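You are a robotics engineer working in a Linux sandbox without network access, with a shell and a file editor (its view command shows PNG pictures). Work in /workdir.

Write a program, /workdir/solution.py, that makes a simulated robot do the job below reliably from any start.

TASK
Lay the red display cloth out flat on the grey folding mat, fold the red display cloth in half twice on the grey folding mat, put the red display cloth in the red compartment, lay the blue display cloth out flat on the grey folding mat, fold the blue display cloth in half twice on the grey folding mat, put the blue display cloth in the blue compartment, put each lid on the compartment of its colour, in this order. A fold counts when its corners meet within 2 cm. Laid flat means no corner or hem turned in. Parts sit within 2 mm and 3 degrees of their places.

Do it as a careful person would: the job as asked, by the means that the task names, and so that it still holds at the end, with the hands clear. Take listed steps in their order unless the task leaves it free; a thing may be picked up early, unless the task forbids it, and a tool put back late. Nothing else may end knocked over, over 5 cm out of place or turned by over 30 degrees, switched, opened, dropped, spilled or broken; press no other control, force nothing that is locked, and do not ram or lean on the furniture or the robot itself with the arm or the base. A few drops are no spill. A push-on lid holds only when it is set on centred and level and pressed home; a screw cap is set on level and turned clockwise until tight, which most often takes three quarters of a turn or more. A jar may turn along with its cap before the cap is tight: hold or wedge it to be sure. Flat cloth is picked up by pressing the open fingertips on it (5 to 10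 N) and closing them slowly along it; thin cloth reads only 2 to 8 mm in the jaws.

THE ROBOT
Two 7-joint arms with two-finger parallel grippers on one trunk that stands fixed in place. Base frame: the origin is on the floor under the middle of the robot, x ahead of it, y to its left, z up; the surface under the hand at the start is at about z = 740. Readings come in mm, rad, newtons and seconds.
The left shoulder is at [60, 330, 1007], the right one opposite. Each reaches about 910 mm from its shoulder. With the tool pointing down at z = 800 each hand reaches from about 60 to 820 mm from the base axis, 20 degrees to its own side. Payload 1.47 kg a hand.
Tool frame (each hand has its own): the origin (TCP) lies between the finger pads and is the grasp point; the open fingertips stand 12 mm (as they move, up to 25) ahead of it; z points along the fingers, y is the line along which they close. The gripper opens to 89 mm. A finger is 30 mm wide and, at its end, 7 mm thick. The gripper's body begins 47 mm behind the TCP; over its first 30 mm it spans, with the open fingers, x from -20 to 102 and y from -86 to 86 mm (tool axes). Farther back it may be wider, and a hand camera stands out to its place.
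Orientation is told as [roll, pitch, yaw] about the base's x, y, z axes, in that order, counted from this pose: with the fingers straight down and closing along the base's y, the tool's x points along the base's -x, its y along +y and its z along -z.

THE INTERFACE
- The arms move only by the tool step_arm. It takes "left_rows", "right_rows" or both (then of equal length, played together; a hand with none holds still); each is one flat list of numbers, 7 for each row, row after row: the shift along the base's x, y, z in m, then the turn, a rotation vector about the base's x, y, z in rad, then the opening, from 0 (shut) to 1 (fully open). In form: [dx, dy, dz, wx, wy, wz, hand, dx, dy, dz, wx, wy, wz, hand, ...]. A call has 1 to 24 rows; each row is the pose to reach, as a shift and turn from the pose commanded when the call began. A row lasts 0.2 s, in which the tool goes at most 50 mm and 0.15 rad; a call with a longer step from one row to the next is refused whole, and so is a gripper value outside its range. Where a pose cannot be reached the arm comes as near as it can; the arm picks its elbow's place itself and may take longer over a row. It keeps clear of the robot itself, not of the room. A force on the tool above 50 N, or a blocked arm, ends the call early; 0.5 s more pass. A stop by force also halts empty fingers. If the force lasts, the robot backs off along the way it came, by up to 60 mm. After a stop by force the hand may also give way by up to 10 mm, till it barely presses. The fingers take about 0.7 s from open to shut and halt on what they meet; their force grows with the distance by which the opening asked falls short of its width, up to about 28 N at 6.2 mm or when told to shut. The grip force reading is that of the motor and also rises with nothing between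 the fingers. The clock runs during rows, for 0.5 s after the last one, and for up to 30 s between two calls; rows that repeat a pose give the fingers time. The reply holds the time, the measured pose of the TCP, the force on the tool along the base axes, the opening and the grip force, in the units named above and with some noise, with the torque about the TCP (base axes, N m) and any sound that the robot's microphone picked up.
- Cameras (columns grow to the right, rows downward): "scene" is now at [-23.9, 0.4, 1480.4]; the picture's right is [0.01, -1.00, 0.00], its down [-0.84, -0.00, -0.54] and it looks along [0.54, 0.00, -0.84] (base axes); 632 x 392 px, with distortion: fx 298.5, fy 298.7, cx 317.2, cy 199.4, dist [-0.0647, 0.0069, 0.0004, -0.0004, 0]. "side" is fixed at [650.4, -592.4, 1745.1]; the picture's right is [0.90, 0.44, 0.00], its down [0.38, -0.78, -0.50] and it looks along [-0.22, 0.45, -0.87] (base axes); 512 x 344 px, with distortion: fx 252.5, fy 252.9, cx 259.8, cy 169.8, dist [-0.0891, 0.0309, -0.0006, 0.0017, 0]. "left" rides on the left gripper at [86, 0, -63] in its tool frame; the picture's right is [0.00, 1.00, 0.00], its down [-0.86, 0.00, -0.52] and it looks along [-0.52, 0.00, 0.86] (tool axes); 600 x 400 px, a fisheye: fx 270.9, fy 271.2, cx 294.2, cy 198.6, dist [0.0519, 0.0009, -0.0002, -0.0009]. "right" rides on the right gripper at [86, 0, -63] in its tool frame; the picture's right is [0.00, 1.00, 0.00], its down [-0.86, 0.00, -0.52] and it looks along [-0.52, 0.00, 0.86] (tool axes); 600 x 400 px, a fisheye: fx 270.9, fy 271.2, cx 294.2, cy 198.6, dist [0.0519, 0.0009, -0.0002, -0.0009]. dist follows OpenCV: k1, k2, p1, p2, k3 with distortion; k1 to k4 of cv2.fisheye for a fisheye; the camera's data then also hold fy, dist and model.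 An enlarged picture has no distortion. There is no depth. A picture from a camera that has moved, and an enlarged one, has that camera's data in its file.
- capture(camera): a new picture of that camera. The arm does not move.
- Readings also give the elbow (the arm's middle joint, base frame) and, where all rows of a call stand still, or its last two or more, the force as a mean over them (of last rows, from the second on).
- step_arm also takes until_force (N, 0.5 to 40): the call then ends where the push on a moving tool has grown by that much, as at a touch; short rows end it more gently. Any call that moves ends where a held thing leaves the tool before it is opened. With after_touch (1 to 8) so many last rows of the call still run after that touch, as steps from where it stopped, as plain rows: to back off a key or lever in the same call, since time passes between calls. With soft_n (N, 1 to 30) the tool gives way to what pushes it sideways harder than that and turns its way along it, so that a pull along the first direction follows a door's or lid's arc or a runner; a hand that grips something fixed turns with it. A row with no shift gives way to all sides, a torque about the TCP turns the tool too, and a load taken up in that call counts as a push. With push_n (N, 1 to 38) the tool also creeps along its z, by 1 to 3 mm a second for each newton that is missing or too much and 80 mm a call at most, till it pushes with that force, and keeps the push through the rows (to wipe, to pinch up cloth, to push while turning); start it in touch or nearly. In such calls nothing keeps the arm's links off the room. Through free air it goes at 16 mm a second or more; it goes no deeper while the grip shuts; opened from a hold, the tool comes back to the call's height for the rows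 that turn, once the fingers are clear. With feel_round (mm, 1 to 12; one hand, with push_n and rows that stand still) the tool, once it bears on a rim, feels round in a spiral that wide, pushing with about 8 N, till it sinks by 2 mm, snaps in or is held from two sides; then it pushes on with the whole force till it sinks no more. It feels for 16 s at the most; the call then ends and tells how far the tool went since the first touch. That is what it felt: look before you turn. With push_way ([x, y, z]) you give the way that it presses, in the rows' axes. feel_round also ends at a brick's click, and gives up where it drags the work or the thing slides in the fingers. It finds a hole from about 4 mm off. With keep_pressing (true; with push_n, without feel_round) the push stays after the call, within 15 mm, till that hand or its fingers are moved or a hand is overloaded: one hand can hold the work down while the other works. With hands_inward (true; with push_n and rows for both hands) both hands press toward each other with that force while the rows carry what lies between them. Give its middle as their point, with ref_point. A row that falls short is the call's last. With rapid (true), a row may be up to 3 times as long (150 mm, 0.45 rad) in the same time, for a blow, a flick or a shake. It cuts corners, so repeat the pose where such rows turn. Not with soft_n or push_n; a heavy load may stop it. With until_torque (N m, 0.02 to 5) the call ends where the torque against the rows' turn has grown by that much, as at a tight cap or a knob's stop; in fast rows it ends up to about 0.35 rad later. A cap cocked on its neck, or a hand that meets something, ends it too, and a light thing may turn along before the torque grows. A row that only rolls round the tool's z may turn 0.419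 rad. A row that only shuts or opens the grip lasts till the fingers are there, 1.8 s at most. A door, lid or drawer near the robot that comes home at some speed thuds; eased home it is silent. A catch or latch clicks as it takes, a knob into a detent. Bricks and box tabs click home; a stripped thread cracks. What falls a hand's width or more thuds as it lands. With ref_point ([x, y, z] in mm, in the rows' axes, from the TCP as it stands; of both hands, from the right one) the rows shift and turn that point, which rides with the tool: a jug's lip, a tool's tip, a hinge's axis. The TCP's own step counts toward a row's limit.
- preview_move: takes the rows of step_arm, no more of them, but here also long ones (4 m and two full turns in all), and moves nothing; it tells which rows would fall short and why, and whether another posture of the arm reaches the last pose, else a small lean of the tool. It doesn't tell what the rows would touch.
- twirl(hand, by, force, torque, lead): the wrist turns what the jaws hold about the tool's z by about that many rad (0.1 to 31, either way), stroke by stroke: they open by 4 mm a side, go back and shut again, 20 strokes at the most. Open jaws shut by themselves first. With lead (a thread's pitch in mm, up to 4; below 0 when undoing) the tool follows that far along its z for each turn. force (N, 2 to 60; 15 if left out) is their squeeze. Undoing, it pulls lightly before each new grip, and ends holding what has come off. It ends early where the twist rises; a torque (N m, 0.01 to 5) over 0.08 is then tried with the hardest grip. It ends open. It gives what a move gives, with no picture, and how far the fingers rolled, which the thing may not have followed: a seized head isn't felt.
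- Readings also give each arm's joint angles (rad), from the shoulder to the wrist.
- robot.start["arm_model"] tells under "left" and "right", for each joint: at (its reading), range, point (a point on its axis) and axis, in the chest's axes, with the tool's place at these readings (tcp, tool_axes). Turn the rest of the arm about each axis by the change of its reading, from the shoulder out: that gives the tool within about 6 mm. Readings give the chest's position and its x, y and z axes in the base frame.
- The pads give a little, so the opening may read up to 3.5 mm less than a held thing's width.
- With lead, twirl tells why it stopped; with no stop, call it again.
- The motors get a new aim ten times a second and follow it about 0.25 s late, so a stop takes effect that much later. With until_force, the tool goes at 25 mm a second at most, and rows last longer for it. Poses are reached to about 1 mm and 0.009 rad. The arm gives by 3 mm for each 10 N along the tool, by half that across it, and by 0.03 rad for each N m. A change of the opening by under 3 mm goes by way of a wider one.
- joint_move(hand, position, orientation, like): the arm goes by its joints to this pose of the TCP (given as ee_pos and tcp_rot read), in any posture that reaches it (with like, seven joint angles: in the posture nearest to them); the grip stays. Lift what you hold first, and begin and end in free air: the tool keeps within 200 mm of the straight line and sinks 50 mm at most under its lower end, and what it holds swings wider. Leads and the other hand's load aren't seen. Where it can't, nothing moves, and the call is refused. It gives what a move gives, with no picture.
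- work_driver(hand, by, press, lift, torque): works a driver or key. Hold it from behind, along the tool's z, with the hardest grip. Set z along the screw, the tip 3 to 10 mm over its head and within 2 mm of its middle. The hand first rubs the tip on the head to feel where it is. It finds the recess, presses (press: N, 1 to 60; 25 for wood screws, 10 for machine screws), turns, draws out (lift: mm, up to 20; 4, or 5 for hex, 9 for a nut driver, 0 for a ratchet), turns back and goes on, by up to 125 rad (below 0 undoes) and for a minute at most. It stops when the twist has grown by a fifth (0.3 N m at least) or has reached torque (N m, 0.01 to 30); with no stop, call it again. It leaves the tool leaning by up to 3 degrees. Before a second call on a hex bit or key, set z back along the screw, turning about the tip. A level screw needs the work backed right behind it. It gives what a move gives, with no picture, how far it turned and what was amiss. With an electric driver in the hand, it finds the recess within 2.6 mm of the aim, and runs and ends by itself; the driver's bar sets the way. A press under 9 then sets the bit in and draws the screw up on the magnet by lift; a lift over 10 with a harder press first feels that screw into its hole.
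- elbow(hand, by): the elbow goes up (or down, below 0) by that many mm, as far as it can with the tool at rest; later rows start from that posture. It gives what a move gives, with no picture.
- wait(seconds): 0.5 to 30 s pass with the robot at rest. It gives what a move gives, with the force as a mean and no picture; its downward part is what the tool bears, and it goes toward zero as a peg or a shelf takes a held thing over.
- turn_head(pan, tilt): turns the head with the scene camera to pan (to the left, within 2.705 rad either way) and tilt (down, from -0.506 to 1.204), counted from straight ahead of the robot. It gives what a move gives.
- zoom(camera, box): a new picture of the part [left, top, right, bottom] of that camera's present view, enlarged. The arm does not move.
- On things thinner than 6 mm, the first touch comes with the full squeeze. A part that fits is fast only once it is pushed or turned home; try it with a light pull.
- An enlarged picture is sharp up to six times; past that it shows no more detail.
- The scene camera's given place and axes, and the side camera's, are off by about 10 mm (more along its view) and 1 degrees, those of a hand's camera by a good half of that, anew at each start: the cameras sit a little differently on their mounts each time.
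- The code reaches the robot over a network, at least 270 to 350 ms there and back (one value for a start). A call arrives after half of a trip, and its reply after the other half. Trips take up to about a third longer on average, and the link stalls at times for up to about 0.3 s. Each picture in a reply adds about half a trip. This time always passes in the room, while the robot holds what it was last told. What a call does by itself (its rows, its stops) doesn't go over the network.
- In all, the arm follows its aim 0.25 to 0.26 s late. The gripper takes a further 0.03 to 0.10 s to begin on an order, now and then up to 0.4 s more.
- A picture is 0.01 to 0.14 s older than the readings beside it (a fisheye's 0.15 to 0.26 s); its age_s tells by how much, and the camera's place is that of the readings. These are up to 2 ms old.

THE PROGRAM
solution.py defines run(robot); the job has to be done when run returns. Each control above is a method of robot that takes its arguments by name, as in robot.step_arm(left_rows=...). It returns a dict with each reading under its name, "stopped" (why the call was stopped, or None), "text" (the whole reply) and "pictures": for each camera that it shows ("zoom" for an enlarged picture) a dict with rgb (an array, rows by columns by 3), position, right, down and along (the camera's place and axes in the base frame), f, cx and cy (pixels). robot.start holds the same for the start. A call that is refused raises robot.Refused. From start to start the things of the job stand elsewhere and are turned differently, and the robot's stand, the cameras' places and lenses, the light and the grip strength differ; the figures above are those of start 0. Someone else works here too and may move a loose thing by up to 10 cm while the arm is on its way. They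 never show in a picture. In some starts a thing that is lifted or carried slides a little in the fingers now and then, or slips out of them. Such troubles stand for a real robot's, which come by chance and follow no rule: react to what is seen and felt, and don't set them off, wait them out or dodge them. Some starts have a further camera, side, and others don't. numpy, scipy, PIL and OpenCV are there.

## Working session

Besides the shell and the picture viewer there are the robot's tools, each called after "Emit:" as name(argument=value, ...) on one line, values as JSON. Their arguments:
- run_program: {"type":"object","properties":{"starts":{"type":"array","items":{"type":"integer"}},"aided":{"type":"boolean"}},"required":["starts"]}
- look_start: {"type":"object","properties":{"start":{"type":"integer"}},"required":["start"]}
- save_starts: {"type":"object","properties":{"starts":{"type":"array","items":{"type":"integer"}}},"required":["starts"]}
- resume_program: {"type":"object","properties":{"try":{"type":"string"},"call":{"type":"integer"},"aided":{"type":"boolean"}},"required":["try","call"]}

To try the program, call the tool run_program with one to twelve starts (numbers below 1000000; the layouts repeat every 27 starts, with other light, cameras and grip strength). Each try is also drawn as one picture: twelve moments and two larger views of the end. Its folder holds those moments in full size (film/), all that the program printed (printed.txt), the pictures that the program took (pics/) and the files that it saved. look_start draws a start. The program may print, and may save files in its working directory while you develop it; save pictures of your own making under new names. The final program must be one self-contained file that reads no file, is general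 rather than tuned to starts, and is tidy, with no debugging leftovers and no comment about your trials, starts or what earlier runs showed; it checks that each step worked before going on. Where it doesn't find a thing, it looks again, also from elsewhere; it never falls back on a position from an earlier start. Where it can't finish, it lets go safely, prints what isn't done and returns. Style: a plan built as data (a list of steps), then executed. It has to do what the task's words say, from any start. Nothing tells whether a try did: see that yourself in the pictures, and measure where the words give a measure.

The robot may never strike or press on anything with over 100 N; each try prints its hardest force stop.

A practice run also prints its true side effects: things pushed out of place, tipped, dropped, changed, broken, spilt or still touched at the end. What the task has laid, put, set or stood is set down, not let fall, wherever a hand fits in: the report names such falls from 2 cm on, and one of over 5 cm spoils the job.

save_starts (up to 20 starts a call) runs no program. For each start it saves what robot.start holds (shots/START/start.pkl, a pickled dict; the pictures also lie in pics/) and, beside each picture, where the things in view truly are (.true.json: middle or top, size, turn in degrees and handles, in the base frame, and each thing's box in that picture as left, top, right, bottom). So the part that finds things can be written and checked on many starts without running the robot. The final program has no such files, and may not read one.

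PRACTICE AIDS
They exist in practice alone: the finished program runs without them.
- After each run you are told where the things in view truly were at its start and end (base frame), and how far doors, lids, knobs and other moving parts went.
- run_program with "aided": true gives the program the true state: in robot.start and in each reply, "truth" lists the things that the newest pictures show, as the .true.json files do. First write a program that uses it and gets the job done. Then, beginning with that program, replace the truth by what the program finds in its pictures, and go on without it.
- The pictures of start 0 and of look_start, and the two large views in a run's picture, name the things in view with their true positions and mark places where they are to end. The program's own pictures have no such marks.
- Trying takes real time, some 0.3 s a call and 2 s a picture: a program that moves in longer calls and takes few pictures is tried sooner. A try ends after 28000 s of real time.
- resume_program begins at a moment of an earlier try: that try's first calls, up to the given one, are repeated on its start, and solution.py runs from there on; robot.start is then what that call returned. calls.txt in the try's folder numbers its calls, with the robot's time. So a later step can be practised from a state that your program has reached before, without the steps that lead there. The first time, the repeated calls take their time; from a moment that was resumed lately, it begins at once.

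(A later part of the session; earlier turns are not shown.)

```bash
cd /workdir; cat dev/cloth.py dev/job.py
```

```text
# ---------------------------------------------------------------- reading a cloth's shape

Grip = namedtuple("Grip", "xy inward")
Tip = namedtuple("Tip", "index xy angle bluntness")


class Cloth:
    """A cloth as seen from above: its outline, anticlockwise with a point for every mm, and the tips on it."""

    def __init__(self, outline):
        points = gaussian_filter1d(outline, 1.2, axis=0, mode="wrap")
        area = cv2.contourArea(points.astype(np.float32), True)
        points = np.vstack([points, points[:1]])[::1 if area > 0 else -1]
        along = np.r_[0, np.cumsum(np.linalg.norm(np.diff(points, axis=0), axis=1))]
        self.outline = np.stack([np.interp(np.arange(along[-1]), along, values) for values in points.T], axis=1)
        self.spread = abs(area) / CLOTH_SIDE ** 2
        self.middle = self.outline.mean(axis=0)
        coarse, fine = self.angles(0, 14), self.angles(0, 5)
        wide = self.angles(5, 30)
        indices = np.flatnonzero((coarse == minimum_filter1d(coarse, 25, mode="wrap")) & (coarse < 150))
        self.tips = [Tip(k, self.outline[k], wide[k], fine[k]) for k in indices]

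    def point(self, index):
        return self.outline[np.asarray(index) % len(self.outline)]

    def angles(self, near, far):
        """The inner angle, in degrees, between the stretches of outline on either side of each point."""
        k = np.arange(len(self.outline))
        ahead, behind = ((self.point(k + way * far) - self.point(k + way * near)) @ [1, 1j] for way in (1, -1))
        return np.degrees(np.angle(behind * ahead.conj()) + 0.6) % 360 - np.degrees(0.6)

    def bulges(self, first, length):
        """How far the outline stands out of, and falls back from, the chord over a stretch of it."""
        points = self.point(first + np.sign(length) * np.arange(abs(length) + 1))
        inward = (points - points[0]) @ across(unit(points[-1] - points[0])) * np.sign(length)
        return -inward.min(), inward.max()

    def straight_run(self, tip, way):
        return next((run for run in range(20, 260, 4) if max(self.bulges(tip.index + 3 * way, way * run)) > 4), 260)

    def grip(self, tip, way, along=15):
        """A grip on the hem, so far from the tip along the outline (way is 1 or -1)."""
        k = tip.index + way * int(along)
        return Grip(self.point(k), way * across(unit(self.point(k + 16 * way) - self.point(k - 10 * way))))

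    def corners(self):
        """The four outermost points: near right, far right, far left, near left."""
        yaw = wrap(enclosing(self.outline)[0].yaw, np.pi / 2)
        return [int(np.argmax(self.outline @ towards(yaw + np.pi / 4 * k))) for k in (-3, -1, 1, 3)]

    def sides(self):
        """The lengths of the right, far, left and near side."""
        corners = self.point(self.corners())
        return np.linalg.norm(np.roll(corners, -1, axis=0) - corners, axis=1)

    def lies_flat(self):
        corners = self.point(self.corners())
        diagonals = np.linalg.norm(corners[:2] - corners[2:], axis=1)
        return self.spread > 0.94 and self.sides().min() > 0.94 * CLOTH_SIDE and diagonals.min() > 1.34 * CLOTH_SIDE

    def hem_pairs(self, let_go):
        """Pairs of grips at what may be the two ends of one hem, the likeliest first."""
        options = []
        for a, b in permutations(self.tips, 2):
            length, span = (b.index - a.index) % len(self.outline), distance(a.xy, b.xy)
            if not 0.74 * CLOTH_SIDE < span < 1.04 * CLOTH_SIDE or length > 1.3 * CLOTH_SIDE:
                continue
            out, back = self.bulges(a.index, length)
            doubt = max(0, 0.96 * CLOTH_SIDE - span) / 25 + max(0, span - CLOTH_SIDE) / 5 + max(0, out - 6) / 10 + max(0, back - 8) / 20
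            for tip in (a, b):
                doubt += max(0, tip.angle - 96) / 10 + max(0, 82 - tip.angle) / 40 + max(0, tip.bluntness - 125) / 25
                doubt += 0.4 * any(distance(tip.xy, xy) < 35 for xy in let_go)
            if doubt < 3:
                options.append((doubt, (self.grip(a, 1), self.grip(b, -1))))
        return [grips for _, grips in sorted(options, key=lambda option: option[0])]

    def head_and_tail_pairs(self, let_go):
        """Grips for a cloth that was dragged out by one point. Its tail is a free corner; stretched between the head
        and the hem beside that corner, the cloth keeps just one fold, which leaves a whole hem uncovered."""
        tail = max(self.tips, key=lambda tip: distance(tip.xy, let_go[0]))
        head = max(self.tips, key=lambda tip: distance(tip.xy, tail.xy))
        length = distance(head.xy, tail.xy)
        if length < 1.08 * CLOTH_SIDE:
            return []
        way = max((1, -1), key=lambda way: self.straight_run(tail, way))
        along = np.clip(self.straight_run(tail, way) - 35, 40, 70) if length > 1.27 * CLOTH_SIDE else 15
        return [(self.grip(head, side, 18), self.grip(tail, way, along)) for side in (-way, way)]

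    def single_grips(self, let_go):
        """Grips at the tips, those most like a free corner first."""
        def doubt(tip):
            return (max(tip.angle, 70) + tip.bluntness - 0.3 * distance(tip.xy, self.middle)
                    + 80 * any(distance(tip.xy, xy) < 45 for xy in let_go))

        return [(self.grip(tip, max((1, -1), key=lambda way: self.straight_run(tip, way)), 17),)
                for tip in sorted(self.tips, key=doubt)]


# ---------------------------------------------------------------- the steps

HEAD_TURNS = ((0.0, 0.0), (0.45, 0.0), (-0.45, 0.0), (0.0, -0.3))
PINCH_DEPTH, PINCH_MARGIN, PINCH_MEET, PINCH_TILT, PINCH_PRESS = 24.0, 6.0, 0.0, 0.05, 2.0
PINCH_OPTIONS = {}
RELEASE = 0
EMPTY_WIDTH = 0.6
FOLD_ARC = ((0.08, 30), (0.3, 72), (0.55, 86), (0.8, 55), (1.0, 8))
FOLD_WAY = 1
FOLD_AT = 0.45
FLATTEN_ROUNDS = 14
SEATED_Z = BOX_TOP + LID_THICKNESS - PLUG_DEPTH
LID_NUDGES = ((0, 0), (0, 0), (1, 1), (-1, -1), (1, -1), (-1, 1))


class Job:
    """The steps of the plan. Each one checks its result and raises Setback if that isn't right."""

    def __init__(self, robot):
        self.robot = robot
        self.arms = Arms(robot)
        self.eyes = Eyes(robot, self.arms)
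        self.mat = self.box = self.work = self.cloth = self.lid_taken_at = None
        self.cloth_outline = {}

    # Finding things

    def head_views(self, xy):
        """Views from the head, the first one aimed at xy and the others round it."""
        for pan, tilt in HEAD_TURNS:
            aim = np.array([heading(xy) + pan, min(np.arctan2(740, np.linalg.norm(xy)), 1.15) + tilt])
            if distance(aim, self.arms.reading["head pan, tilt"]) > 0.1:
                self.arms.reading = self.robot.turn_head(pan=float(aim[0]), tilt=float(aim[1]))
            yield self.eyes.look("scene")

    def overviews(self, xy, hand):
        """Wide views of the table round xy: from the head, from the hand, then from the head again as it turns."""
        from_head = self.head_views(self.mat.xy)
        yield next(from_head)
        for facing in (-0.8, 0.8):
            yield self.look_down(xy, hand=hand, height=450, facing=self.arms.bearing(hand, xy) + facing)
        yield from from_head

    def look_down(self, xy, radius=None, hand=None, height=410, facing=None, offset=(0.0, 0.0)):
        arms = self.arms
        hand = hand or min(HANDS, key=lambda hand: arms.range_to(hand, xy))
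        if facing is None:
            facing = np.clip(arms.pose[hand].facing, arms.bearing(hand, xy) - 1.8, arms.bearing(hand, xy) + 1.8)
        arms.travel({hand: arms.vantage(hand, xy, height, facing, offset), OTHER[hand]: arms.aside(OTHER[hand], xy)})
        return self.eyes.look(hand, ring(xy, radius) if radius else None)

    def survey(self):
        """Finds the mat and uses it to true up the cameras and the fingertips' height."""
        arms = self.arms
        ahead = np.array([540.0, 0.0])
        arms.travel({hand: arms.aside(hand, ahead).shifted(z=100) for hand in HANDS})
        for view in self.head_views(ahead):
            mat = find_mat(view)
            if mat:
                break
        else:
            raise Setback("the mat is not to be seen")
        pictures = [("scene", self.eyes.look("scene", ring(mat.xy, 290)).picture)]
        for hand in HANDS:
            bearing = arms.bearing(hand, mat.xy)
            for facing in bearing + np.sign(arms.pose[hand].facing - bearing) * np.array([2.0, 0.0, -2.0]):
                pictures.append((hand, self.look_down(mat.xy, 260, hand, 390, facing, 150 * towards(facing)).picture))
        self.mat, seen = self.eyes.calibrate(pictures, mat)
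        if min(seen) < 0.3:
            raise Setback("the cameras do not agree about the mat")
        self.work = Spot(*self.mat.at(np.clip(self.mat.local((480, 0)), (-45, -10), (45, 5))), self.mat.yaw)
        hover = {hand: Pose(self.work.at((-60, SIDE[hand] * 95)), MAT_Z + 12, SIDE[hand] * 1.4, opening=30) for hand in HANDS}
        arms.travel(hover)
        for hand, pose in hover.items():
            if not arms.attempt({hand: pose.shifted(z=-24)}, speed=8, until_force=3):
                raise Setback("the mat was not felt")
            arms.height_error[hand] += arms.pose[hand].z - MAT_Z
            arms.take_bearings([hand])
            arms.move({hand: pose})

    def search_cloth(self, colour):
        self.clear_view(self.mat.xy)
        for view in self.overviews(self.mat.at((0, 250)), "left"):
            found = {each_colour: find_cloth(view, each_colour, self.mat.xy, 600, 3) for each_colour in COLOURS}
            self.cloth_outline.update({name: outline for name, outline in found.items() if outline is not None})
            if found[colour] is not None:
                return found[colour].mean(axis=0)
        raise Setback(f"the {colour} cloth is not to be seen")

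    def see_cloth(self, colour, near=None, radius=215):
        """Looks at the cloth from above, and searches for it if it is not wholly within the radius."""
        for _ in range(4):
            near = self.search_cloth(colour) if near is None else near
            view = self.look_down(near, radius)
            outline = find_cloth(view, colour, near, radius + 20, 1)
            if outline is not None and np.linalg.norm(outline - near, axis=1).max() < radius:
                self.cloth_outline[colour], self.cloth = outline, Cloth(outline)
                return self.cloth
            near, radius = None if outline is None else enclosing(outline)[0].xy, 230
        raise Setback(f"the {colour} cloth is not to be seen as a whole")

    def see_box(self, hand="right"):
        """Measures the box from above, and searches for it if it is not where it was."""
        for _ in range(3):
            if self.box is None:
                self.clear_view(self.mat.at((0, -200)))
                sights = (find_box(view, self.mat.xy) for view in self.overviews(self.mat.at((0, -280)), hand))
                self.box = next((box for box, seen in sights if seen > 0.55), None)
            if self.box:
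                view = self.look_down(self.box.xy, 230, hand, 380, self.facing_along(hand, self.box.xy, self.box.yaw + np.pi / 2))
                box, seen = BOX.fit(view, self.box)
                self.box = box if seen > 0.65 else None
            if self.box:
                return view
        raise Setback("the box is not to be seen")

    def box_stands(self):
        """Whether the head still sees the box where it was measured."""
        box, seen = BOX.fit(self.eyes.look("scene", ring(self.box.xy, 230)), self.box, (10, 4))
        return seen > 0.3 and distance(box.xy, self.box.xy) < 5 and abs(box.yaw - self.box.yaw) < 0.03

    def clear_view(self, xy):
        self.arms.travel({hand: self.arms.aside(hand, xy).shifted(z=130) for hand in HANDS})

    def facing_along(self, hand, xy, direction):
        bearing = self.arms.bearing(hand, xy)
        options = [facing for facing in direction + np.pi * np.arange(-3, 4) if abs(facing - bearing) < WRIST_ROLL - 0.3]
        return min(options, key=lambda facing: abs(facing - self.arms.pose[hand].facing))

    # Handling cloth

    def ground(self, xy):
        return MAT_Z if (np.abs(self.mat.local(xy)) < MAT.size / 2 + 22).all() else TABLE_Z

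    def astride(self, grip, facing, depth=PINCH_DEPTH):
        """The pose with one finger on the cloth and the other beside its hem."""
        xy = grip.xy + grip.inward * (depth - PINCH_MARGIN) / 2
        facing += wrap(heading(grip.inward) + np.pi / 2 - facing, np.pi)
        return Pose(xy, self.ground(xy), facing, PINCH_TILT * grip.inward, depth + PINCH_MARGIN)

    def effort(self, hand, pose):
        """How awkward a pose on the table is for the arm; infinite if it is too much so."""
        over = self.arms.overreach(hand, pose)
        fits = over < 150 and self.arms.range_to(hand, pose.xy) > NEAREST_REACH and self.arms.can_face(hand, pose)
        return max(over, 0) / 40 if fits else np.inf

    def deal_out(self, grips):
        """Gives the grips to the hands. Returns the grips and poses by hand, or None if the arms can't take them."""
        options = []
        if len(grips) == 1:
            for hand, extra in (("left", 0), ("right", 4)):
                pose = self.astride(grips[0], self.facing_along(hand, grips[0].xy, heading(grips[0].inward) + np.pi / 2))
                options.append((self.effort(hand, pose) + extra, {hand: grips[0]}, {hand: pose}))
        for (left, right), cameras_out in product(permutations(grips, 2), product((1, -1), repeat=2)):
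            turn = wrap(heading(left.xy - right.xy) - np.pi / 2)
            dealt = {"left": left, "right": right}
            poses = {hand: self.astride(dealt[hand], turn + out * SIDE[hand] * np.pi / 2) for hand, out in zip(HANDS, cameras_out)}
            if abs(turn) < 2.0 and self.arms.clearance(poses) > 14:
                options.append((abs(turn) - 0.3 * sum(cameras_out) + sum(map(self.effort, poses, poses.values())), dealt, poses))
        effort, *best = min(options, key=lambda option: option[0], default=(np.inf,))
        return best if effort < np.inf else None

    def pinch(self, grips, poses):
        """Presses one finger on the cloth and sweeps the hem up against it with the other."""
        arms = self.arms
        arms.travel(each(poses, lambda pose: pose.shifted(z=14)))
        arms.take_bearings(poses)
        pressed = each(poses, lambda pose: pose.shifted(z=-PINCH_PRESS))
        met = {hand: pose.shifted(grips[hand].inward * pose.opening * (PINCH_MEET - 0.5)).but(opening=3.3) for hand, pose in pressed.items()}
        shut = each(met, lambda pose: pose.but(opening=0).shifted(z=1))
        rows = [(pressed, 4), (met, 7), (each(met, lambda pose: pose.shifted(z=0.5)), 2), (shut, 2)]
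        if PINCH_OPTIONS:
            arms.move(*rows[:1])
            rows = rows[1:]
        arms.move(*rows, **PINCH_OPTIONS)
        arms.move({hand: pose.shifted(grips[hand].inward * 6, 22) for hand, pose in shut.items()}, speed=80)
        self.check_holding(poses)

    def check_holding(self, hands):
        if min(map(self.arms.width, hands)) < EMPTY_WIDTH:
            raise Setback("the cloth is not in the fingers")

    def release(self, hands, away, opening=40):
        """Opens the fingers while backing off the hem, so that it settles outward."""
        self.check_holding(hands)
        down = {hand: self.arms.pose[hand] for hand in hands}
        if RELEASE == 0:
            opened = each(down, lambda pose: pose.shifted(away * opening / 2).but(opening=opening))
            swept = each(opened, lambda pose: pose.shifted(away * 28))
        else:
            opened = each(down, lambda pose: pose.shifted(z=-3).but(opening=12))
            swept = each(opened, lambda pose: pose.shifted(away * 10).but(opening=48))
        self.arms.move((opened, 3), (swept, 3), each(swept, lambda pose: pose.shifted(away * 5, 30)))

    def let_go(self):
        """Sets down whatever cloth the hands still hold, and opens them."""
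        arms = self.arms
        for hand in HANDS:
            pose = arms.pose[hand]
            if pose.opening == 0 and arms.width(hand) >= EMPTY_WIDTH:
                arms.attempt({hand: pose.but(z=min(pose.z, CLEAR_Z))})
                arms.attempt({hand: pose.but(z=MAT_Z + 8)}, speed=60)
        arms.attempt(each(arms.pose, lambda pose: pose.but(opening=max(pose.opening, 45)).shifted(z=3)), least_rows=3)

    # Laying out flat

    def lay_flat(self, colour):
        """Hangs the cloth from ever better grips and drags it down on the mat till it lies flat."""
        near, let_go, best, stalls = None, [], 0.0, 0
        for _ in range(FLATTEN_ROUNDS):
            cloth = self.see_cloth(colour, near)
            if cloth.lies_flat() and self.on_mat(cloth):
                return
            stalls = stalls + 1 if len(let_go) == 2 and cloth.spread < min(best + 0.05, 0.85) else 0
            best = max(best, cloth.spread) if len(let_go) == 2 else cloth.spread
            options = cloth.hem_pairs(let_go) if cloth.spread > (0.4 if len(let_go) == 2 else 0.52) and stalls < 2 else []
            options += cloth.head_and_tail_pairs(let_go) if len(let_go) == 1 else []
            dealt = next(filter(None, map(self.deal_out, options + cloth.single_grips(let_go))), None)
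            if dealt is None:
                raise Setback(f"the {colour} cloth lies out of reach")
            try:
                self.pinch(*dealt)
                near, let_go = self.spread_out() if len(dealt[0]) == 2 else self.drag_out(colour, *dealt[0])
            except Setback as setback:
                print(f"Trying again: {setback}.")
                near = np.mean([self.arms.pose[hand].xy for hand in dealt[0]] + [cloth.middle], axis=0)
                self.let_go()
        raise Setback(f"the {colour} cloth does not come flat")

    def on_mat(self, cloth):
        return (np.abs(self.mat.local(cloth.outline)) < MAT.size / 2).all()

    def drag_out(self, colour, hand):
        """Hangs the cloth from one hand and trails it across the mat. Returns its middle and where it was let go."""
        def crowding(lane):
            other = self.cloth_outline.get(OTHER[colour])
            room = np.inf if other is None else cdist(np.linspace(*lane, 9), other).min()
            return max(0, 120 - room) + max(0, self.arms.range_to(hand, lane[1]) - 680) + max(0, 330 - self.arms.range_to(hand, lane[0]))

        side = SIDE[hand]
        start, end = min(((self.mat.at((a, 65 + side * 195)), self.mat.at((b, 65 - side * 175)))
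                          for a in (-60, -100, -140, -20, 20) for b in (-40, -90, -140)), key=crowding)
        way = unit(end - start)
        held = self.arms.pose[hand].but(lean=(0, 0))
        hanging = held.but(xy=start, z=MAT_Z + 1.5 * CLOTH_SIDE, facing=self.facing_along(hand, (start + end) / 2, heading(way) + np.pi / 2))
        self.arms.move({hand: held.shifted(z=120)},
                       {hand: held.blend(hanging, 0.4).but(z=hanging.z), OTHER[hand]: self.arms.aside(OTHER[hand], end)},
                       {hand: hanging})
        self.check_holding([hand])
        self.arms.move({hand: hanging.but(xy=start + 15 * way, z=hanging.z - 60)},
                       {hand: hanging.but(xy=end, z=MAT_Z + 8)}, speed=220)
        self.release([hand], way)
        return end - 0.6 * CLOTH_SIDE * way, [end + 15 * way]

    def spread_out(self):
        """Stretches the cloth between the hands and trails it toward the robot. Returns as drag_out does."""
        arms, work = self.arms, self.work
        held = dict(arms.pose)
        middle, gap = (held["left"].xy + held["right"].xy) / 2, held["left"].xy - held["right"].xy
        turn, span = wrap(work.yaw + np.pi / 2 - heading(gap)), np.linalg.norm(gap) - 8
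        facings = {hand: pose.facing + turn + wrap(work.yaw + np.pi / 2 - pose.facing - turn, np.pi) for hand, pose in held.items()}

        def abreast(ahead, height):
            return {hand: Pose(work.at((ahead, SIDE[hand] * span / 2)), MAT_Z + height, facings[hand]) for hand in HANDS}

        def swung(t):
            frame = Spot(*(middle + t * (work.xy - middle)), work.yaw - (1 - t) * turn)
            return {hand: held[hand].blend(pose, t).but(xy=frame.at((0, SIDE[hand] * span / 2)), z=pose.z - 200 * (1 - t) ** 2)
                    for hand, pose in abreast(0, 280).items()}

        arms.move(*map(swung, np.linspace(0, 1, 6)))
        self.check_holding(HANDS)
        span = 1.45 * CLOTH_SIDE
        arms.attempt(abreast(0, 280), speed=22, until_force=2.5)
        self.check_holding(HANDS)
        span = distance(arms.pose["left"].xy, arms.pose["right"].xy) - 8
        end = PINCH_DEPTH - CLOTH_SIDE / 2
        arms.move(abreast(10, 280), abreast(end + 300, 275), abreast(end + 285, 225), abreast(end + 55, 35), abreast(end, 4), speed=200)
        self.release(HANDS, -work.axes[0])
        return work.at((-15, 0)), [work.at((end - 15, SIDE[hand] * (span / 2 + 15))) for hand in HANDS]

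    # Folding

    def fold_over(self, grips, poses, goals):
        """Pinches a hem and carries it in an arc to the goals, given by hand."""
        self.pinch(grips, poses)
        held = {hand: self.arms.pose[hand] for hand in poses}
        way = unit(sum(goals[hand] - pose.xy for hand, pose in held.items()))
        self.arms.move(*({hand: pose.but(xy=pose.xy + t * (goals[hand] - pose.xy), z=MAT_Z + height, lean=(0, 0))
                          for hand, pose in held.items()} for t, height in FOLD_ARC), speed=150)
        self.release(poses, way)

    def fold_once(self, colour):
        """Brings the far corners to the near ones."""
        near_right, far_right, far_left, near_left = self.cloth.point(self.cloth.corners())
        far_hem, near_hem = unit(far_left - far_right), unit(near_left - near_right)
        grips = {"left": Grip(far_left - 15 * far_hem, across(far_hem)), "right": Grip(far_right + 15 * far_hem, across(far_hem))}
        poses = {hand: self.astride(grip, SIDE[hand] * np.pi / 2) for hand, grip in grips.items()}
        half = distance(grips["left"].xy, grips["right"].xy) / 2
        middle = (near_left + near_right) / 2 - PINCH_DEPTH * across(near_hem)
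        self.fold_over(grips, poses, {hand: middle + SIDE[hand] * half * near_hem for hand in HANDS})
        self.see_cloth(colour, middle - 42 * across(near_hem), 175)

    def fold_again(self, colour):
        """Brings one short side to the other."""
        near_right, far_right, far_left, near_left = self.cloth.point(self.cloth.corners())
        start, goal = (near_right + FOLD_AT * (far_right - near_right), near_left + FOLD_AT * (far_left - near_left))[::FOLD_WAY]
        hand, way = "left" if FOLD_WAY > 0 else "right", unit(goal - start)
        grip = Grip(start, way)
        self.arms.travel({OTHER[hand]: self.arms.aside(OTHER[hand], start), hand: self.astride(grip, 0).shifted(z=100)})
        self.fold_over({hand: grip}, {hand: self.astride(grip, 0, 24)}, {hand: goal - 24 * way})
        self.see_cloth(colour, goal - 62 * way, 130)

    # Putting away

    def compartment(self, colour):
        return Spot(*self.box.at(COMPARTMENT_AT[colour]), self.box.yaw)

    def stow(self, colour):
        """Takes the folded cloth by the side next to the box and trails it in over the wall."""
        arms, hand = self.arms, "right"
        near_right, far_right, far_left, near_left = self.cloth.point(self.cloth.corners())
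        self.see_box()
        grip = Grip((near_right + far_right) / 2, across(unit(far_right - near_right)))
        self.pinch({hand: grip}, {hand: self.astride(grip, 0, 26)})
        goal = self.compartment(colour)
        held = arms.pose[hand]

        def over(aside, z, lean=0.0):
            return {hand: Pose(goal.at((0, aside)), z, goal.yaw, lean * goal.axes[1])}

        arms.move({hand: held.but(z=MAT_Z + 130)}, over(150, MAT_Z + 130), speed=150)
        self.check_holding([hand])
        arms.move(over(80, BOX_TOP + 70), over(10, BOX_TOP + 25, 0.1), over(-42, BOX_FLOOR + 6, 0.2), speed=100)
        self.check_holding([hand])
        opened = arms.pose[hand].but(opening=28).shifted(-2 * goal.axes[1])
        arms.move({hand: opened}, {hand: opened.shifted(z=60)}, least_rows=4)
        self.cloth_outline.pop(colour)
        self.see_box()

    # Lids

    def see_lid(self, colour):
        for view in self.overviews(self.box.at((0, -200)), "right"):
            lid = find_lid(view, colour, self.box.at((0, -150)), TABLE_Z + LID_THICKNESS)
            if lid:
                view = self.look_down(lid.xy, 190, "right", 300, self.arms.bearing("right", lid.xy))
                lid = find_lid(view, colour, lid.xy, np.clip(lid.z, TABLE_Z + LID_THICKNESS, BOX_TOP))
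            if lid:
                return lid
        raise Setback(f"the {colour} lid is not to be seen")

    def take_lid(self, lid):
        """Grips the lid by its knob, after a last look that it is still there, and lifts it. Returns it as lifted."""
        arms, hand = self.arms, "right"
        high = arms.reachable(hand, Pose(lid.xy, CLEAR_Z + 10, arms.bearing(hand, lid.xy), opening=60))
        arms.travel({hand: high.but(z=lid.z + 35)})
        close = lid.fit(self.eyes.look(hand))
        if close.seen < 0.4 or distance(close.middle, lid.middle) > 12:
            raise Setback(f"the {lid.colour} lid has moved")
        arms.take_bearings([hand])
        grasp = high.but(xy=close.xy, z=close.z + 2.5 + 30 * close.tilt, opening=45)
        self.lid_taken_at = grasp.but(opening=0)
        arms.move(({hand: grasp}, 4), ({hand: grasp.but(opening=18).shifted(z=0.4)}, 4), {hand: self.lid_taken_at})
        if arms.width(hand) < 12:
            raise Setback(f"the {lid.colour} lid's knob was missed")
        return self.carry_lid(close, close.moved((0, 0, 12), Rotation.identity()), speed=40)

    def carry_lid(self, lid, *goals, **options):
        """Moves the hand so that the lid in it goes through the goals. Returns where the lid then should be."""
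        arms, hand = self.arms, "right"
        arms.take_bearings([hand])
        start, waypoints = arms.pose[hand], []
        for goal in goals:
            turn = goal.turn * lid.turn.inv()
            waypoints.append({hand: Pose.of_tool(goal.middle + turn.apply(start.tcp - lid.middle), turn * start.rotation, start.facing, 0)})
        trouble = arms.attempt(*waypoints, **options)
        if arms.width(hand) < 12 or (trouble and "until_force" not in options):
            raise Setback(f"the {lid.colour} lid was not carried: {trouble}")
        end = arms.measured(hand)
        turn = end.rotation * start.rotation.inv()
        return lid.moved(end.tcp + turn.apply(lid.middle - start.tcp) - lid.middle, turn)

    def seat_lid(self, lid):
        """Lines the held lid up just over its compartment and presses it home."""
        def over_seat(height, nudge=(0, 0)):
            yaw = lid.yaw + wrap(self.box.yaw - lid.yaw, np.pi / 2)
            return Lid.level(lid.colour, Spot(*self.compartment(lid.colour).at(nudge), yaw), SEATED_Z + height)

        for nudge in LID_NUDGES:
            lid = self.carry_lid(lid, lid.moved((0, 0, SEATED_Z + 45 - lid.z), Rotation.identity()), over_seat(45), speed=130)
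            if not self.box_stands():
                back = dict(self.arms.pose)
                self.see_box("left")
                self.arms.travel(back)
                lid = self.carry_lid(lid.fit(self.eyes.look("right")), over_seat(45), speed=130)
            goal = over_seat(PLUG_DEPTH + 3, nudge)
            for _ in range(5):
                lid = lid.fit(self.eyes.look("right"))
                if distance(lid.xy, goal.xy) < 0.5 and abs(lid.z - goal.z) < 2 and (goal.turn * lid.turn.inv()).magnitude() < 0.012:
                    break
                lid = self.carry_lid(lid, goal, speed=40)
            lid = self.carry_lid(lid, over_seat(-6, nudge), speed=8, until_force=8).fit(self.eyes.look("right"))
            if lid.z < SEATED_Z + 2 and lid.tilt < 0.02:
                return
        raise Setback(f"the {lid.colour} lid does not go home")

    def lid_is_on(self, colour, view):
        seat = Lid.level(colour, self.compartment(colour), SEATED_Z)
        lid = seat.fit(view)
        return (lid.seen > 0.7 and distance(lid.xy, seat.xy) < 1.9 and -6 < lid.z - seat.z < 2
                and (lid.turn * seat.turn.inv()).magnitude() < 0.025)

    def put_lid(self, colour):
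        if self.lid_is_on(colour, self.see_box()):
            return
        self.seat_lid(self.take_lid(self.see_lid(colour)))
        opened = self.arms.pose["right"].but(opening=45).shifted(z=0.5)
        self.arms.move(({"right": opened}, 4), ({"right": opened.shifted(z=40)}, 3))
        self.lid_taken_at = None
        if not self.lid_is_on(colour, self.see_box()):
            raise Setback(f"the {colour} lid does not sit right")
```

```bash
cd /workdir; cat dev/spy.py dev/exp4.py dev/exp3.py dev/looks.py dev/m.py dev/ed.py build.sh
```

```text
# ---------------- development harness ----------------
import time as _time, pickle as _pickle, os as _os, traceback as _tb, sys as _sys
cv2.setNumThreads(1);np.set_printoptions(precision=2,suppress=True,linewidth=200)
import signal as _signal, threading as _threading, builtins as _builtins
class Watchdog(BaseException): pass
def _alarm(*a): raise Watchdog()
_log=open('log.txt','w')
def print(*a,**k): _builtins.print(*a,file=_log,flush=True)
class Spy:
    def __init__(s,robot,limit=900):
        _signal.signal(_signal.SIGALRM,_alarm);_signal.alarm(limit)
        t=_threading.Timer(limit+90,lambda:_os._exit(3));t.daemon=True;t.start()
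        s._r=robot;s.start=robot.start;s.Refused=robot.Refused;s.n=0;s.truth={};s.t0=_time.time();s.last=robot.start;s._truth(robot.start);s.job=None
        try: s.id=int(_os.getcwd().split('start')[-1].split('_')[0])
        except Exception: s.id=0
    def _truth(s,o):
        t=o.get('truth',[])
        if isinstance(t,dict): t=t['things']
        for x in t: s.truth[x['name']]=x
        return t
    def __getattr__(s,name):
        def f(**k):
            t=_time.time();o=getattr(s._r,name)(**k);s.n+=1
            opts={a:(round(b,2) if isinstance(b,float) else b) for a,b in k.items() if not a.endswith('_rows') and a!='box'}
            fr=_sys._getframe(1);who=[]
            while fr and len(who)<2:
                if isinstance(fr.f_locals.get('self'),Job) and not fr.f_code.co_name.startswith(('<','_')): who.append(fr.f_code.co_name)
                fr=fr.f_back
            who='<'.join(who)
            line='#%d %s %s%s r%.0f t%s'%(s.n,who,'' if name=='step_arm' else name,list(opts.values()) or '',_time.time()-s.t0,o.get('time_s',''))
            if 'left_ee_pos' in o:
                s.last=o
                for h in('left','right'):
                    if h+'_rows' in k or k.get('hand')==h:
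                        line+=' | %s n%d %s F%s w%.1f g%.0f j%.1f,%.1f,%.1f'%(h[0].upper(),len(k.get(h+'_rows',[]))//7,o[h+'_ee_pos'],[round(x) for x in o[h+'_ft_force']],o[h+'_grip_width'],o[h+'_grasp_force'],*o[h+'_joint angles'][4:])
                ex=[l for l in o['text'].split('\n') if not l.startswith(('left_','right_','chest','head','time_s','left joints','right joints'))]
                if ex: line+=' !! '+' / '.join(ex)
            print(line.replace(', ',','))
            if o.get('pictures'):
                tr=s._truth(o)
                for c,p in o['pictures'].items():
                    cam=k.get('camera','scene');j=s.job
                    cv2.imwrite('p%03d.png'%s.n,p['rgb'][:,:,::-1],[cv2.IMWRITE_PNG_COMPRESSION,1])
                    _pickle.dump(dict(pic={a:b for a,b in p.items() if a!='rgb'},cam=cam,who=who,truth=tr,mount=j and j.eyes.mount[cam],gains=j and j.eyes.gains[cam],mat=j and j.mat and j.mat.numbers(),box=j and j.box and j.box.numbers(),
                                      reading={a:b for a,b in s.last.items() if a not in('pictures','truth','text')}),open('p%03d.pkl'%s.n,'wb'))
            return o
        return f
def _after(cls,name,fn):
    old=getattr(cls,name)
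    def _new(self,*a,**k):
        r=old(self,*a,**k)
        try: fn(self,r,*a)
        except Exception: print(_tb.format_exc())
        return r
    setattr(cls,name,_new)
_looks=[]
def _save(): _pickle.dump(_looks,open('looks.pkl','wb'))
def _cl(self,c,colour,*a):
    t=self.robot.truth.get(colour+' display cloth',{});_looks.append(dict(n=self.robot.n,colour=colour,outline=c.outline,truth=t,grips={}));_save()
    print('   CLOTH',colour,'spread %.2f'%c.spread,'sides',c.sides().round(),'flat',c.lies_flat(),'TRUE',t.get('lies_open'),t.get('top_z'),np.array(t.get('own_corners',[]),int).tolist())
_after(Job,'see_cloth',_cl)
_old_pinch=Job.pinch
def _pinch(self,grips,poses,*a,**k):
    if _looks: _looks[-1]['grips']={h:tuple(g) for h,g in grips.items()};_save()
    try: return _old_pinch(self,grips,poses,*a,**k)
    finally:
        if _looks: _looks[-1]['widths']={h:self.arms.width(h) for h in grips};_save()
Job.pinch=_pinch
def _rel(self,name,key,spot):
    t=self.robot.truth.get(name)
    return (spot.xy.round(1),round(np.degrees(spot.yaw),1)) if not t else ('err',(spot.xy-t[key][:2]).round(1),round(np.degrees(wrap(spot.yaw-np.radians(t['yaw']),np.pi/2)),1))
_after(Eyes,'calibrate',lambda self,r,*a:print('   CAL',*_rel(self,'grey folding mat','top',r[0]),np.round(r[1],2),{c:(m*[1,1,1,1e3,1e3,1e3]).round(1).tolist() for c,m in self.mount.items()}))
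_after(Job,'survey',lambda self,r,*a:print('   HEIGHT',self.arms.height_error))
_after(Job,'see_box',lambda self,r,*a:print('   BOX',*_rel(self,'cloth box','centre',self.box)))
_after(Job,'see_lid',lambda self,r,c,*a:print('   LID',*_rel(self,c+' box lid','centre',r)))
def _lf(self,r,*a):
    t=_spy[0].truth.get(self.colour+' box lid')
    if _sys._getframe(2).f_code.co_name!='find_lid': print('   LIDFIT',r.middle.round(1),'tilt %.1f seen %.2f'%(np.degrees(r.tilt),r.seen),t and ('err',(r.middle-t['centre']+[0,0,4]).round(1),round(float(np.degrees(wrap(r.yaw-np.radians(t['yaw']),np.pi/2))),1),t['tilt']))
_spy=[]
_after(Lid,'fit',_lf)
_after(Job,'__init__',lambda self,r,robot:_spy.append(robot))
_after(Block,'fit',lambda self,r,v,s,*a:_sys._getframe(2).f_code.co_name in('box_stands','see_box') and print('   BOXFIT',(r[0].numbers()-s.numbers()).round(2),round(r[1],2)))
_after(Job,'__init__',lambda self,r,robot:setattr(robot,'job',self))
VARS={'A':(20,10,1.,.10,{}),'B':(24,6,0.,.05,{}),'C':(34,6,.3,.05,{}),'D':(40,-7,.5,0.,{}),'E':(30,8,1.,.08,{}),'F':(40,-7,.5,0.,{'push_n':7})}
def run(robot):
    global FLATTEN_ROUNDS
    r=Spy(robot,780);j=Job(r);FLATTEN_ROUNDS=30;rng=np.random.default_rng(r.id)
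    def pick(self,*a):
        global PINCH_DEPTH,PINCH_MARGIN,PINCH_MEET,PINCH_TILT,PINCH_OPTIONS,RELEASE
        v=rng.choice(list(VARS));PINCH_DEPTH,PINCH_MARGIN,PINCH_MEET,PINCH_TILT,PINCH_OPTIONS=VARS[v];RELEASE=int(rng.integers(2));_looks[-1]['variant']=v+str(RELEASE);print('   VARIANT',v,RELEASE)
    _after(Job,'see_cloth',pick)
    def peek(self,res,grips,poses):
        for h in grips: r.zoom(camera=h,box=[234,190,354,310]);_looks[-1].setdefault('peek',{})[h]=r.n
    _after(Job,'pinch',peek)
    Job.on_mat=lambda *a:False
    try:
        j.survey()
        for k in range(5):
            try:
                if r.id in (0,2,16):
                    for c in COLOURS:
                        j.put_lid(c);print('   RESULT',r.truth[c+' box lid'],r.truth['cloth box'])
                    break
                else: j.lay_flat('red')
            except Setback: print(_tb.format_exc());j.let_go()
    except BaseException: print(_tb.format_exc())
def run(robot):
    global FOLD_WAY, FLATTEN_ROUNDS
    r=Spy(robot,480);j=Job(r);FOLD_WAY=1 if r.id%2 else -1;FLATTEN_ROUNDS=7
    try:
        j.survey()
        if r.id in (0,1,2,3):
            for c in COLOURS:
                j.put_lid(c);print('   RESULT',r.truth[c+' box lid'],r.truth['cloth box'])
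        else:
            for f in (j.lay_flat,j.fold_once,j.fold_again,j.stow): f('red')
    except BaseException: print(_tb.format_exc())
import pickle,json,glob,time,sys,os
exec(''.join(open(f'/workdir/dev/{n}.py').read() for n in('head','motion','vision','cloth')))
# looks.py size cols rundirs...   (run:lo-hi limits the call numbers)
sz,cols=int(sys.argv[1]),int(sys.argv[2]);ims=[]
def load(f):
    o=pickle.load(open(f,'rb'));p=o['pic'];p['rgb']=np.ascontiguousarray(cv2.imread(f[:-3]+'png')[:,:,::-1]);return o,View(p,o['mount'],o['gains'])
for d in sys.argv[3:]:
    d,_,rng=d.partition(':');lo,hi=map(int,rng.split('-')) if rng else (0,9999)
    if not os.path.exists(d+'/looks.pkl'): continue
    for L in pickle.load(open(d+'/looks.pkl','rb')):
        if not lo<=L['n']<=hi: continue
        o,v=load(d+'/p%03d.pkl'%L['n']);c=(L['outline'].min(0)+L['outline'].max(0))/2;H=max(100,np.ptp(L['outline'],axis=0).max()/2+15) if os.environ.get('FIT') else 185;g=2*H/sz
        k=(np.arange(sz)-sz/2)*g;xy=np.stack([np.tile((c[0]-k)[:,None],(1,sz)),np.tile(c[1]-k,(sz,1))],-1)
        im=cv2.remap(cv2.GaussianBlur(v.picture['rgb'],(0,0),max(.3,g*.4))[:,:,::-1].copy(),v.pixels(lifted(xy,743)).astype(np.float32),None,1)
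        P=lambda q:(int(round((c[1]-q[1])/g+sz/2)),int(round((c[0]-q[0])/g+sz/2)))
        for q in L['truth'].get('own_corners',[]): cv2.circle(im,P(q),2,(0,255,0) if q[2]<747 else (255,255,255),-1)
        for h,(q,n,*_) in L['grips'].items():
            cv2.line(im,P(q),P(q+20*n),(0,255,255) if h=='left' else (255,255,0),2)
            if 'widths' in L and h in L['widths']: cv2.putText(im,'%.1f'%L['widths'][h],tuple(np.clip(np.add(P(q+42*n),(-10,4)),(0,24),sz-24).tolist()),0,.4,(255,255,255),1)
        cv2.putText(im,'%s:%d %.2f/%s %s'%(d.split('start')[-1],L['n'],Cloth(L['outline']).spread,L['truth'].get('lies_open',''),L.get('variant','')),(3,13),0,.45,(0,0,0),1)
        ims.append(im)
    if not os.environ.get('PACK'): ims+=[ims[0]*0]*(-len(ims)%cols)
ims+=[ims[0]*0]*(-len(ims)%cols)
cv2.imwrite('/workdir/pics/m.png',np.vstack([np.hstack(ims[i:i+cols]) for i in range(0,len(ims),cols)]))
import sys,cv2,numpy as np
# usage: m.py cols size files...
cols=int(sys.argv[1]);sz=int(sys.argv[2]);ims=[]
for f in sys.argv[3:]:
    im=cv2.imread(f);s=sz/max(im.shape[:2]);im=cv2.resize(im,None,fx=s,fy=s,interpolation=cv2.INTER_AREA if s<1 else cv2.INTER_CUBIC)
    cv2.putText(im,f.split('/')[-1][:-4],(3,14),0,.45,(0,255,255),1);ims.append(im)
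H=max(i.shape[0] for i in ims);W=max(i.shape[1] for i in ims)
rows=(len(ims)+cols-1)//cols;o=np.zeros((rows*H,cols*W,3),np.uint8)
for k,i in enumerate(ims):o[k//cols*H:k//cols*H+i.shape[0],k%cols*W:k%cols*W+i.shape[1]]=i
cv2.imwrite('/workdir/pics/m.png',o)
def sub(path,*pairs):
    path='/workdir/dev/'+path+'.py';s=open(path).read()
    for a,b in zip(pairs[::2],pairs[1::2]):
        if isinstance(a,tuple):
            assert s.count(a[0])==1,(s.count(a[0]),a[0]);i=s.index(a[0]);j=s.index(a[1],i+1) if a[1] else len(s);s=s[:i]+b+s[j:]
        else:
            assert s.count(a)==1,(s.count(a),a);s=s.replace(a,b)
    open(path,'w').write(s)
#!/bin/bash
cd /workdir; cat dev/head.py dev/motion.py dev/vision.py dev/cloth.py dev/job.py "$@" > solution.py; python3 -m py_compile solution.py && python3 -m pyflakes solution.py 2>/dev/null
```

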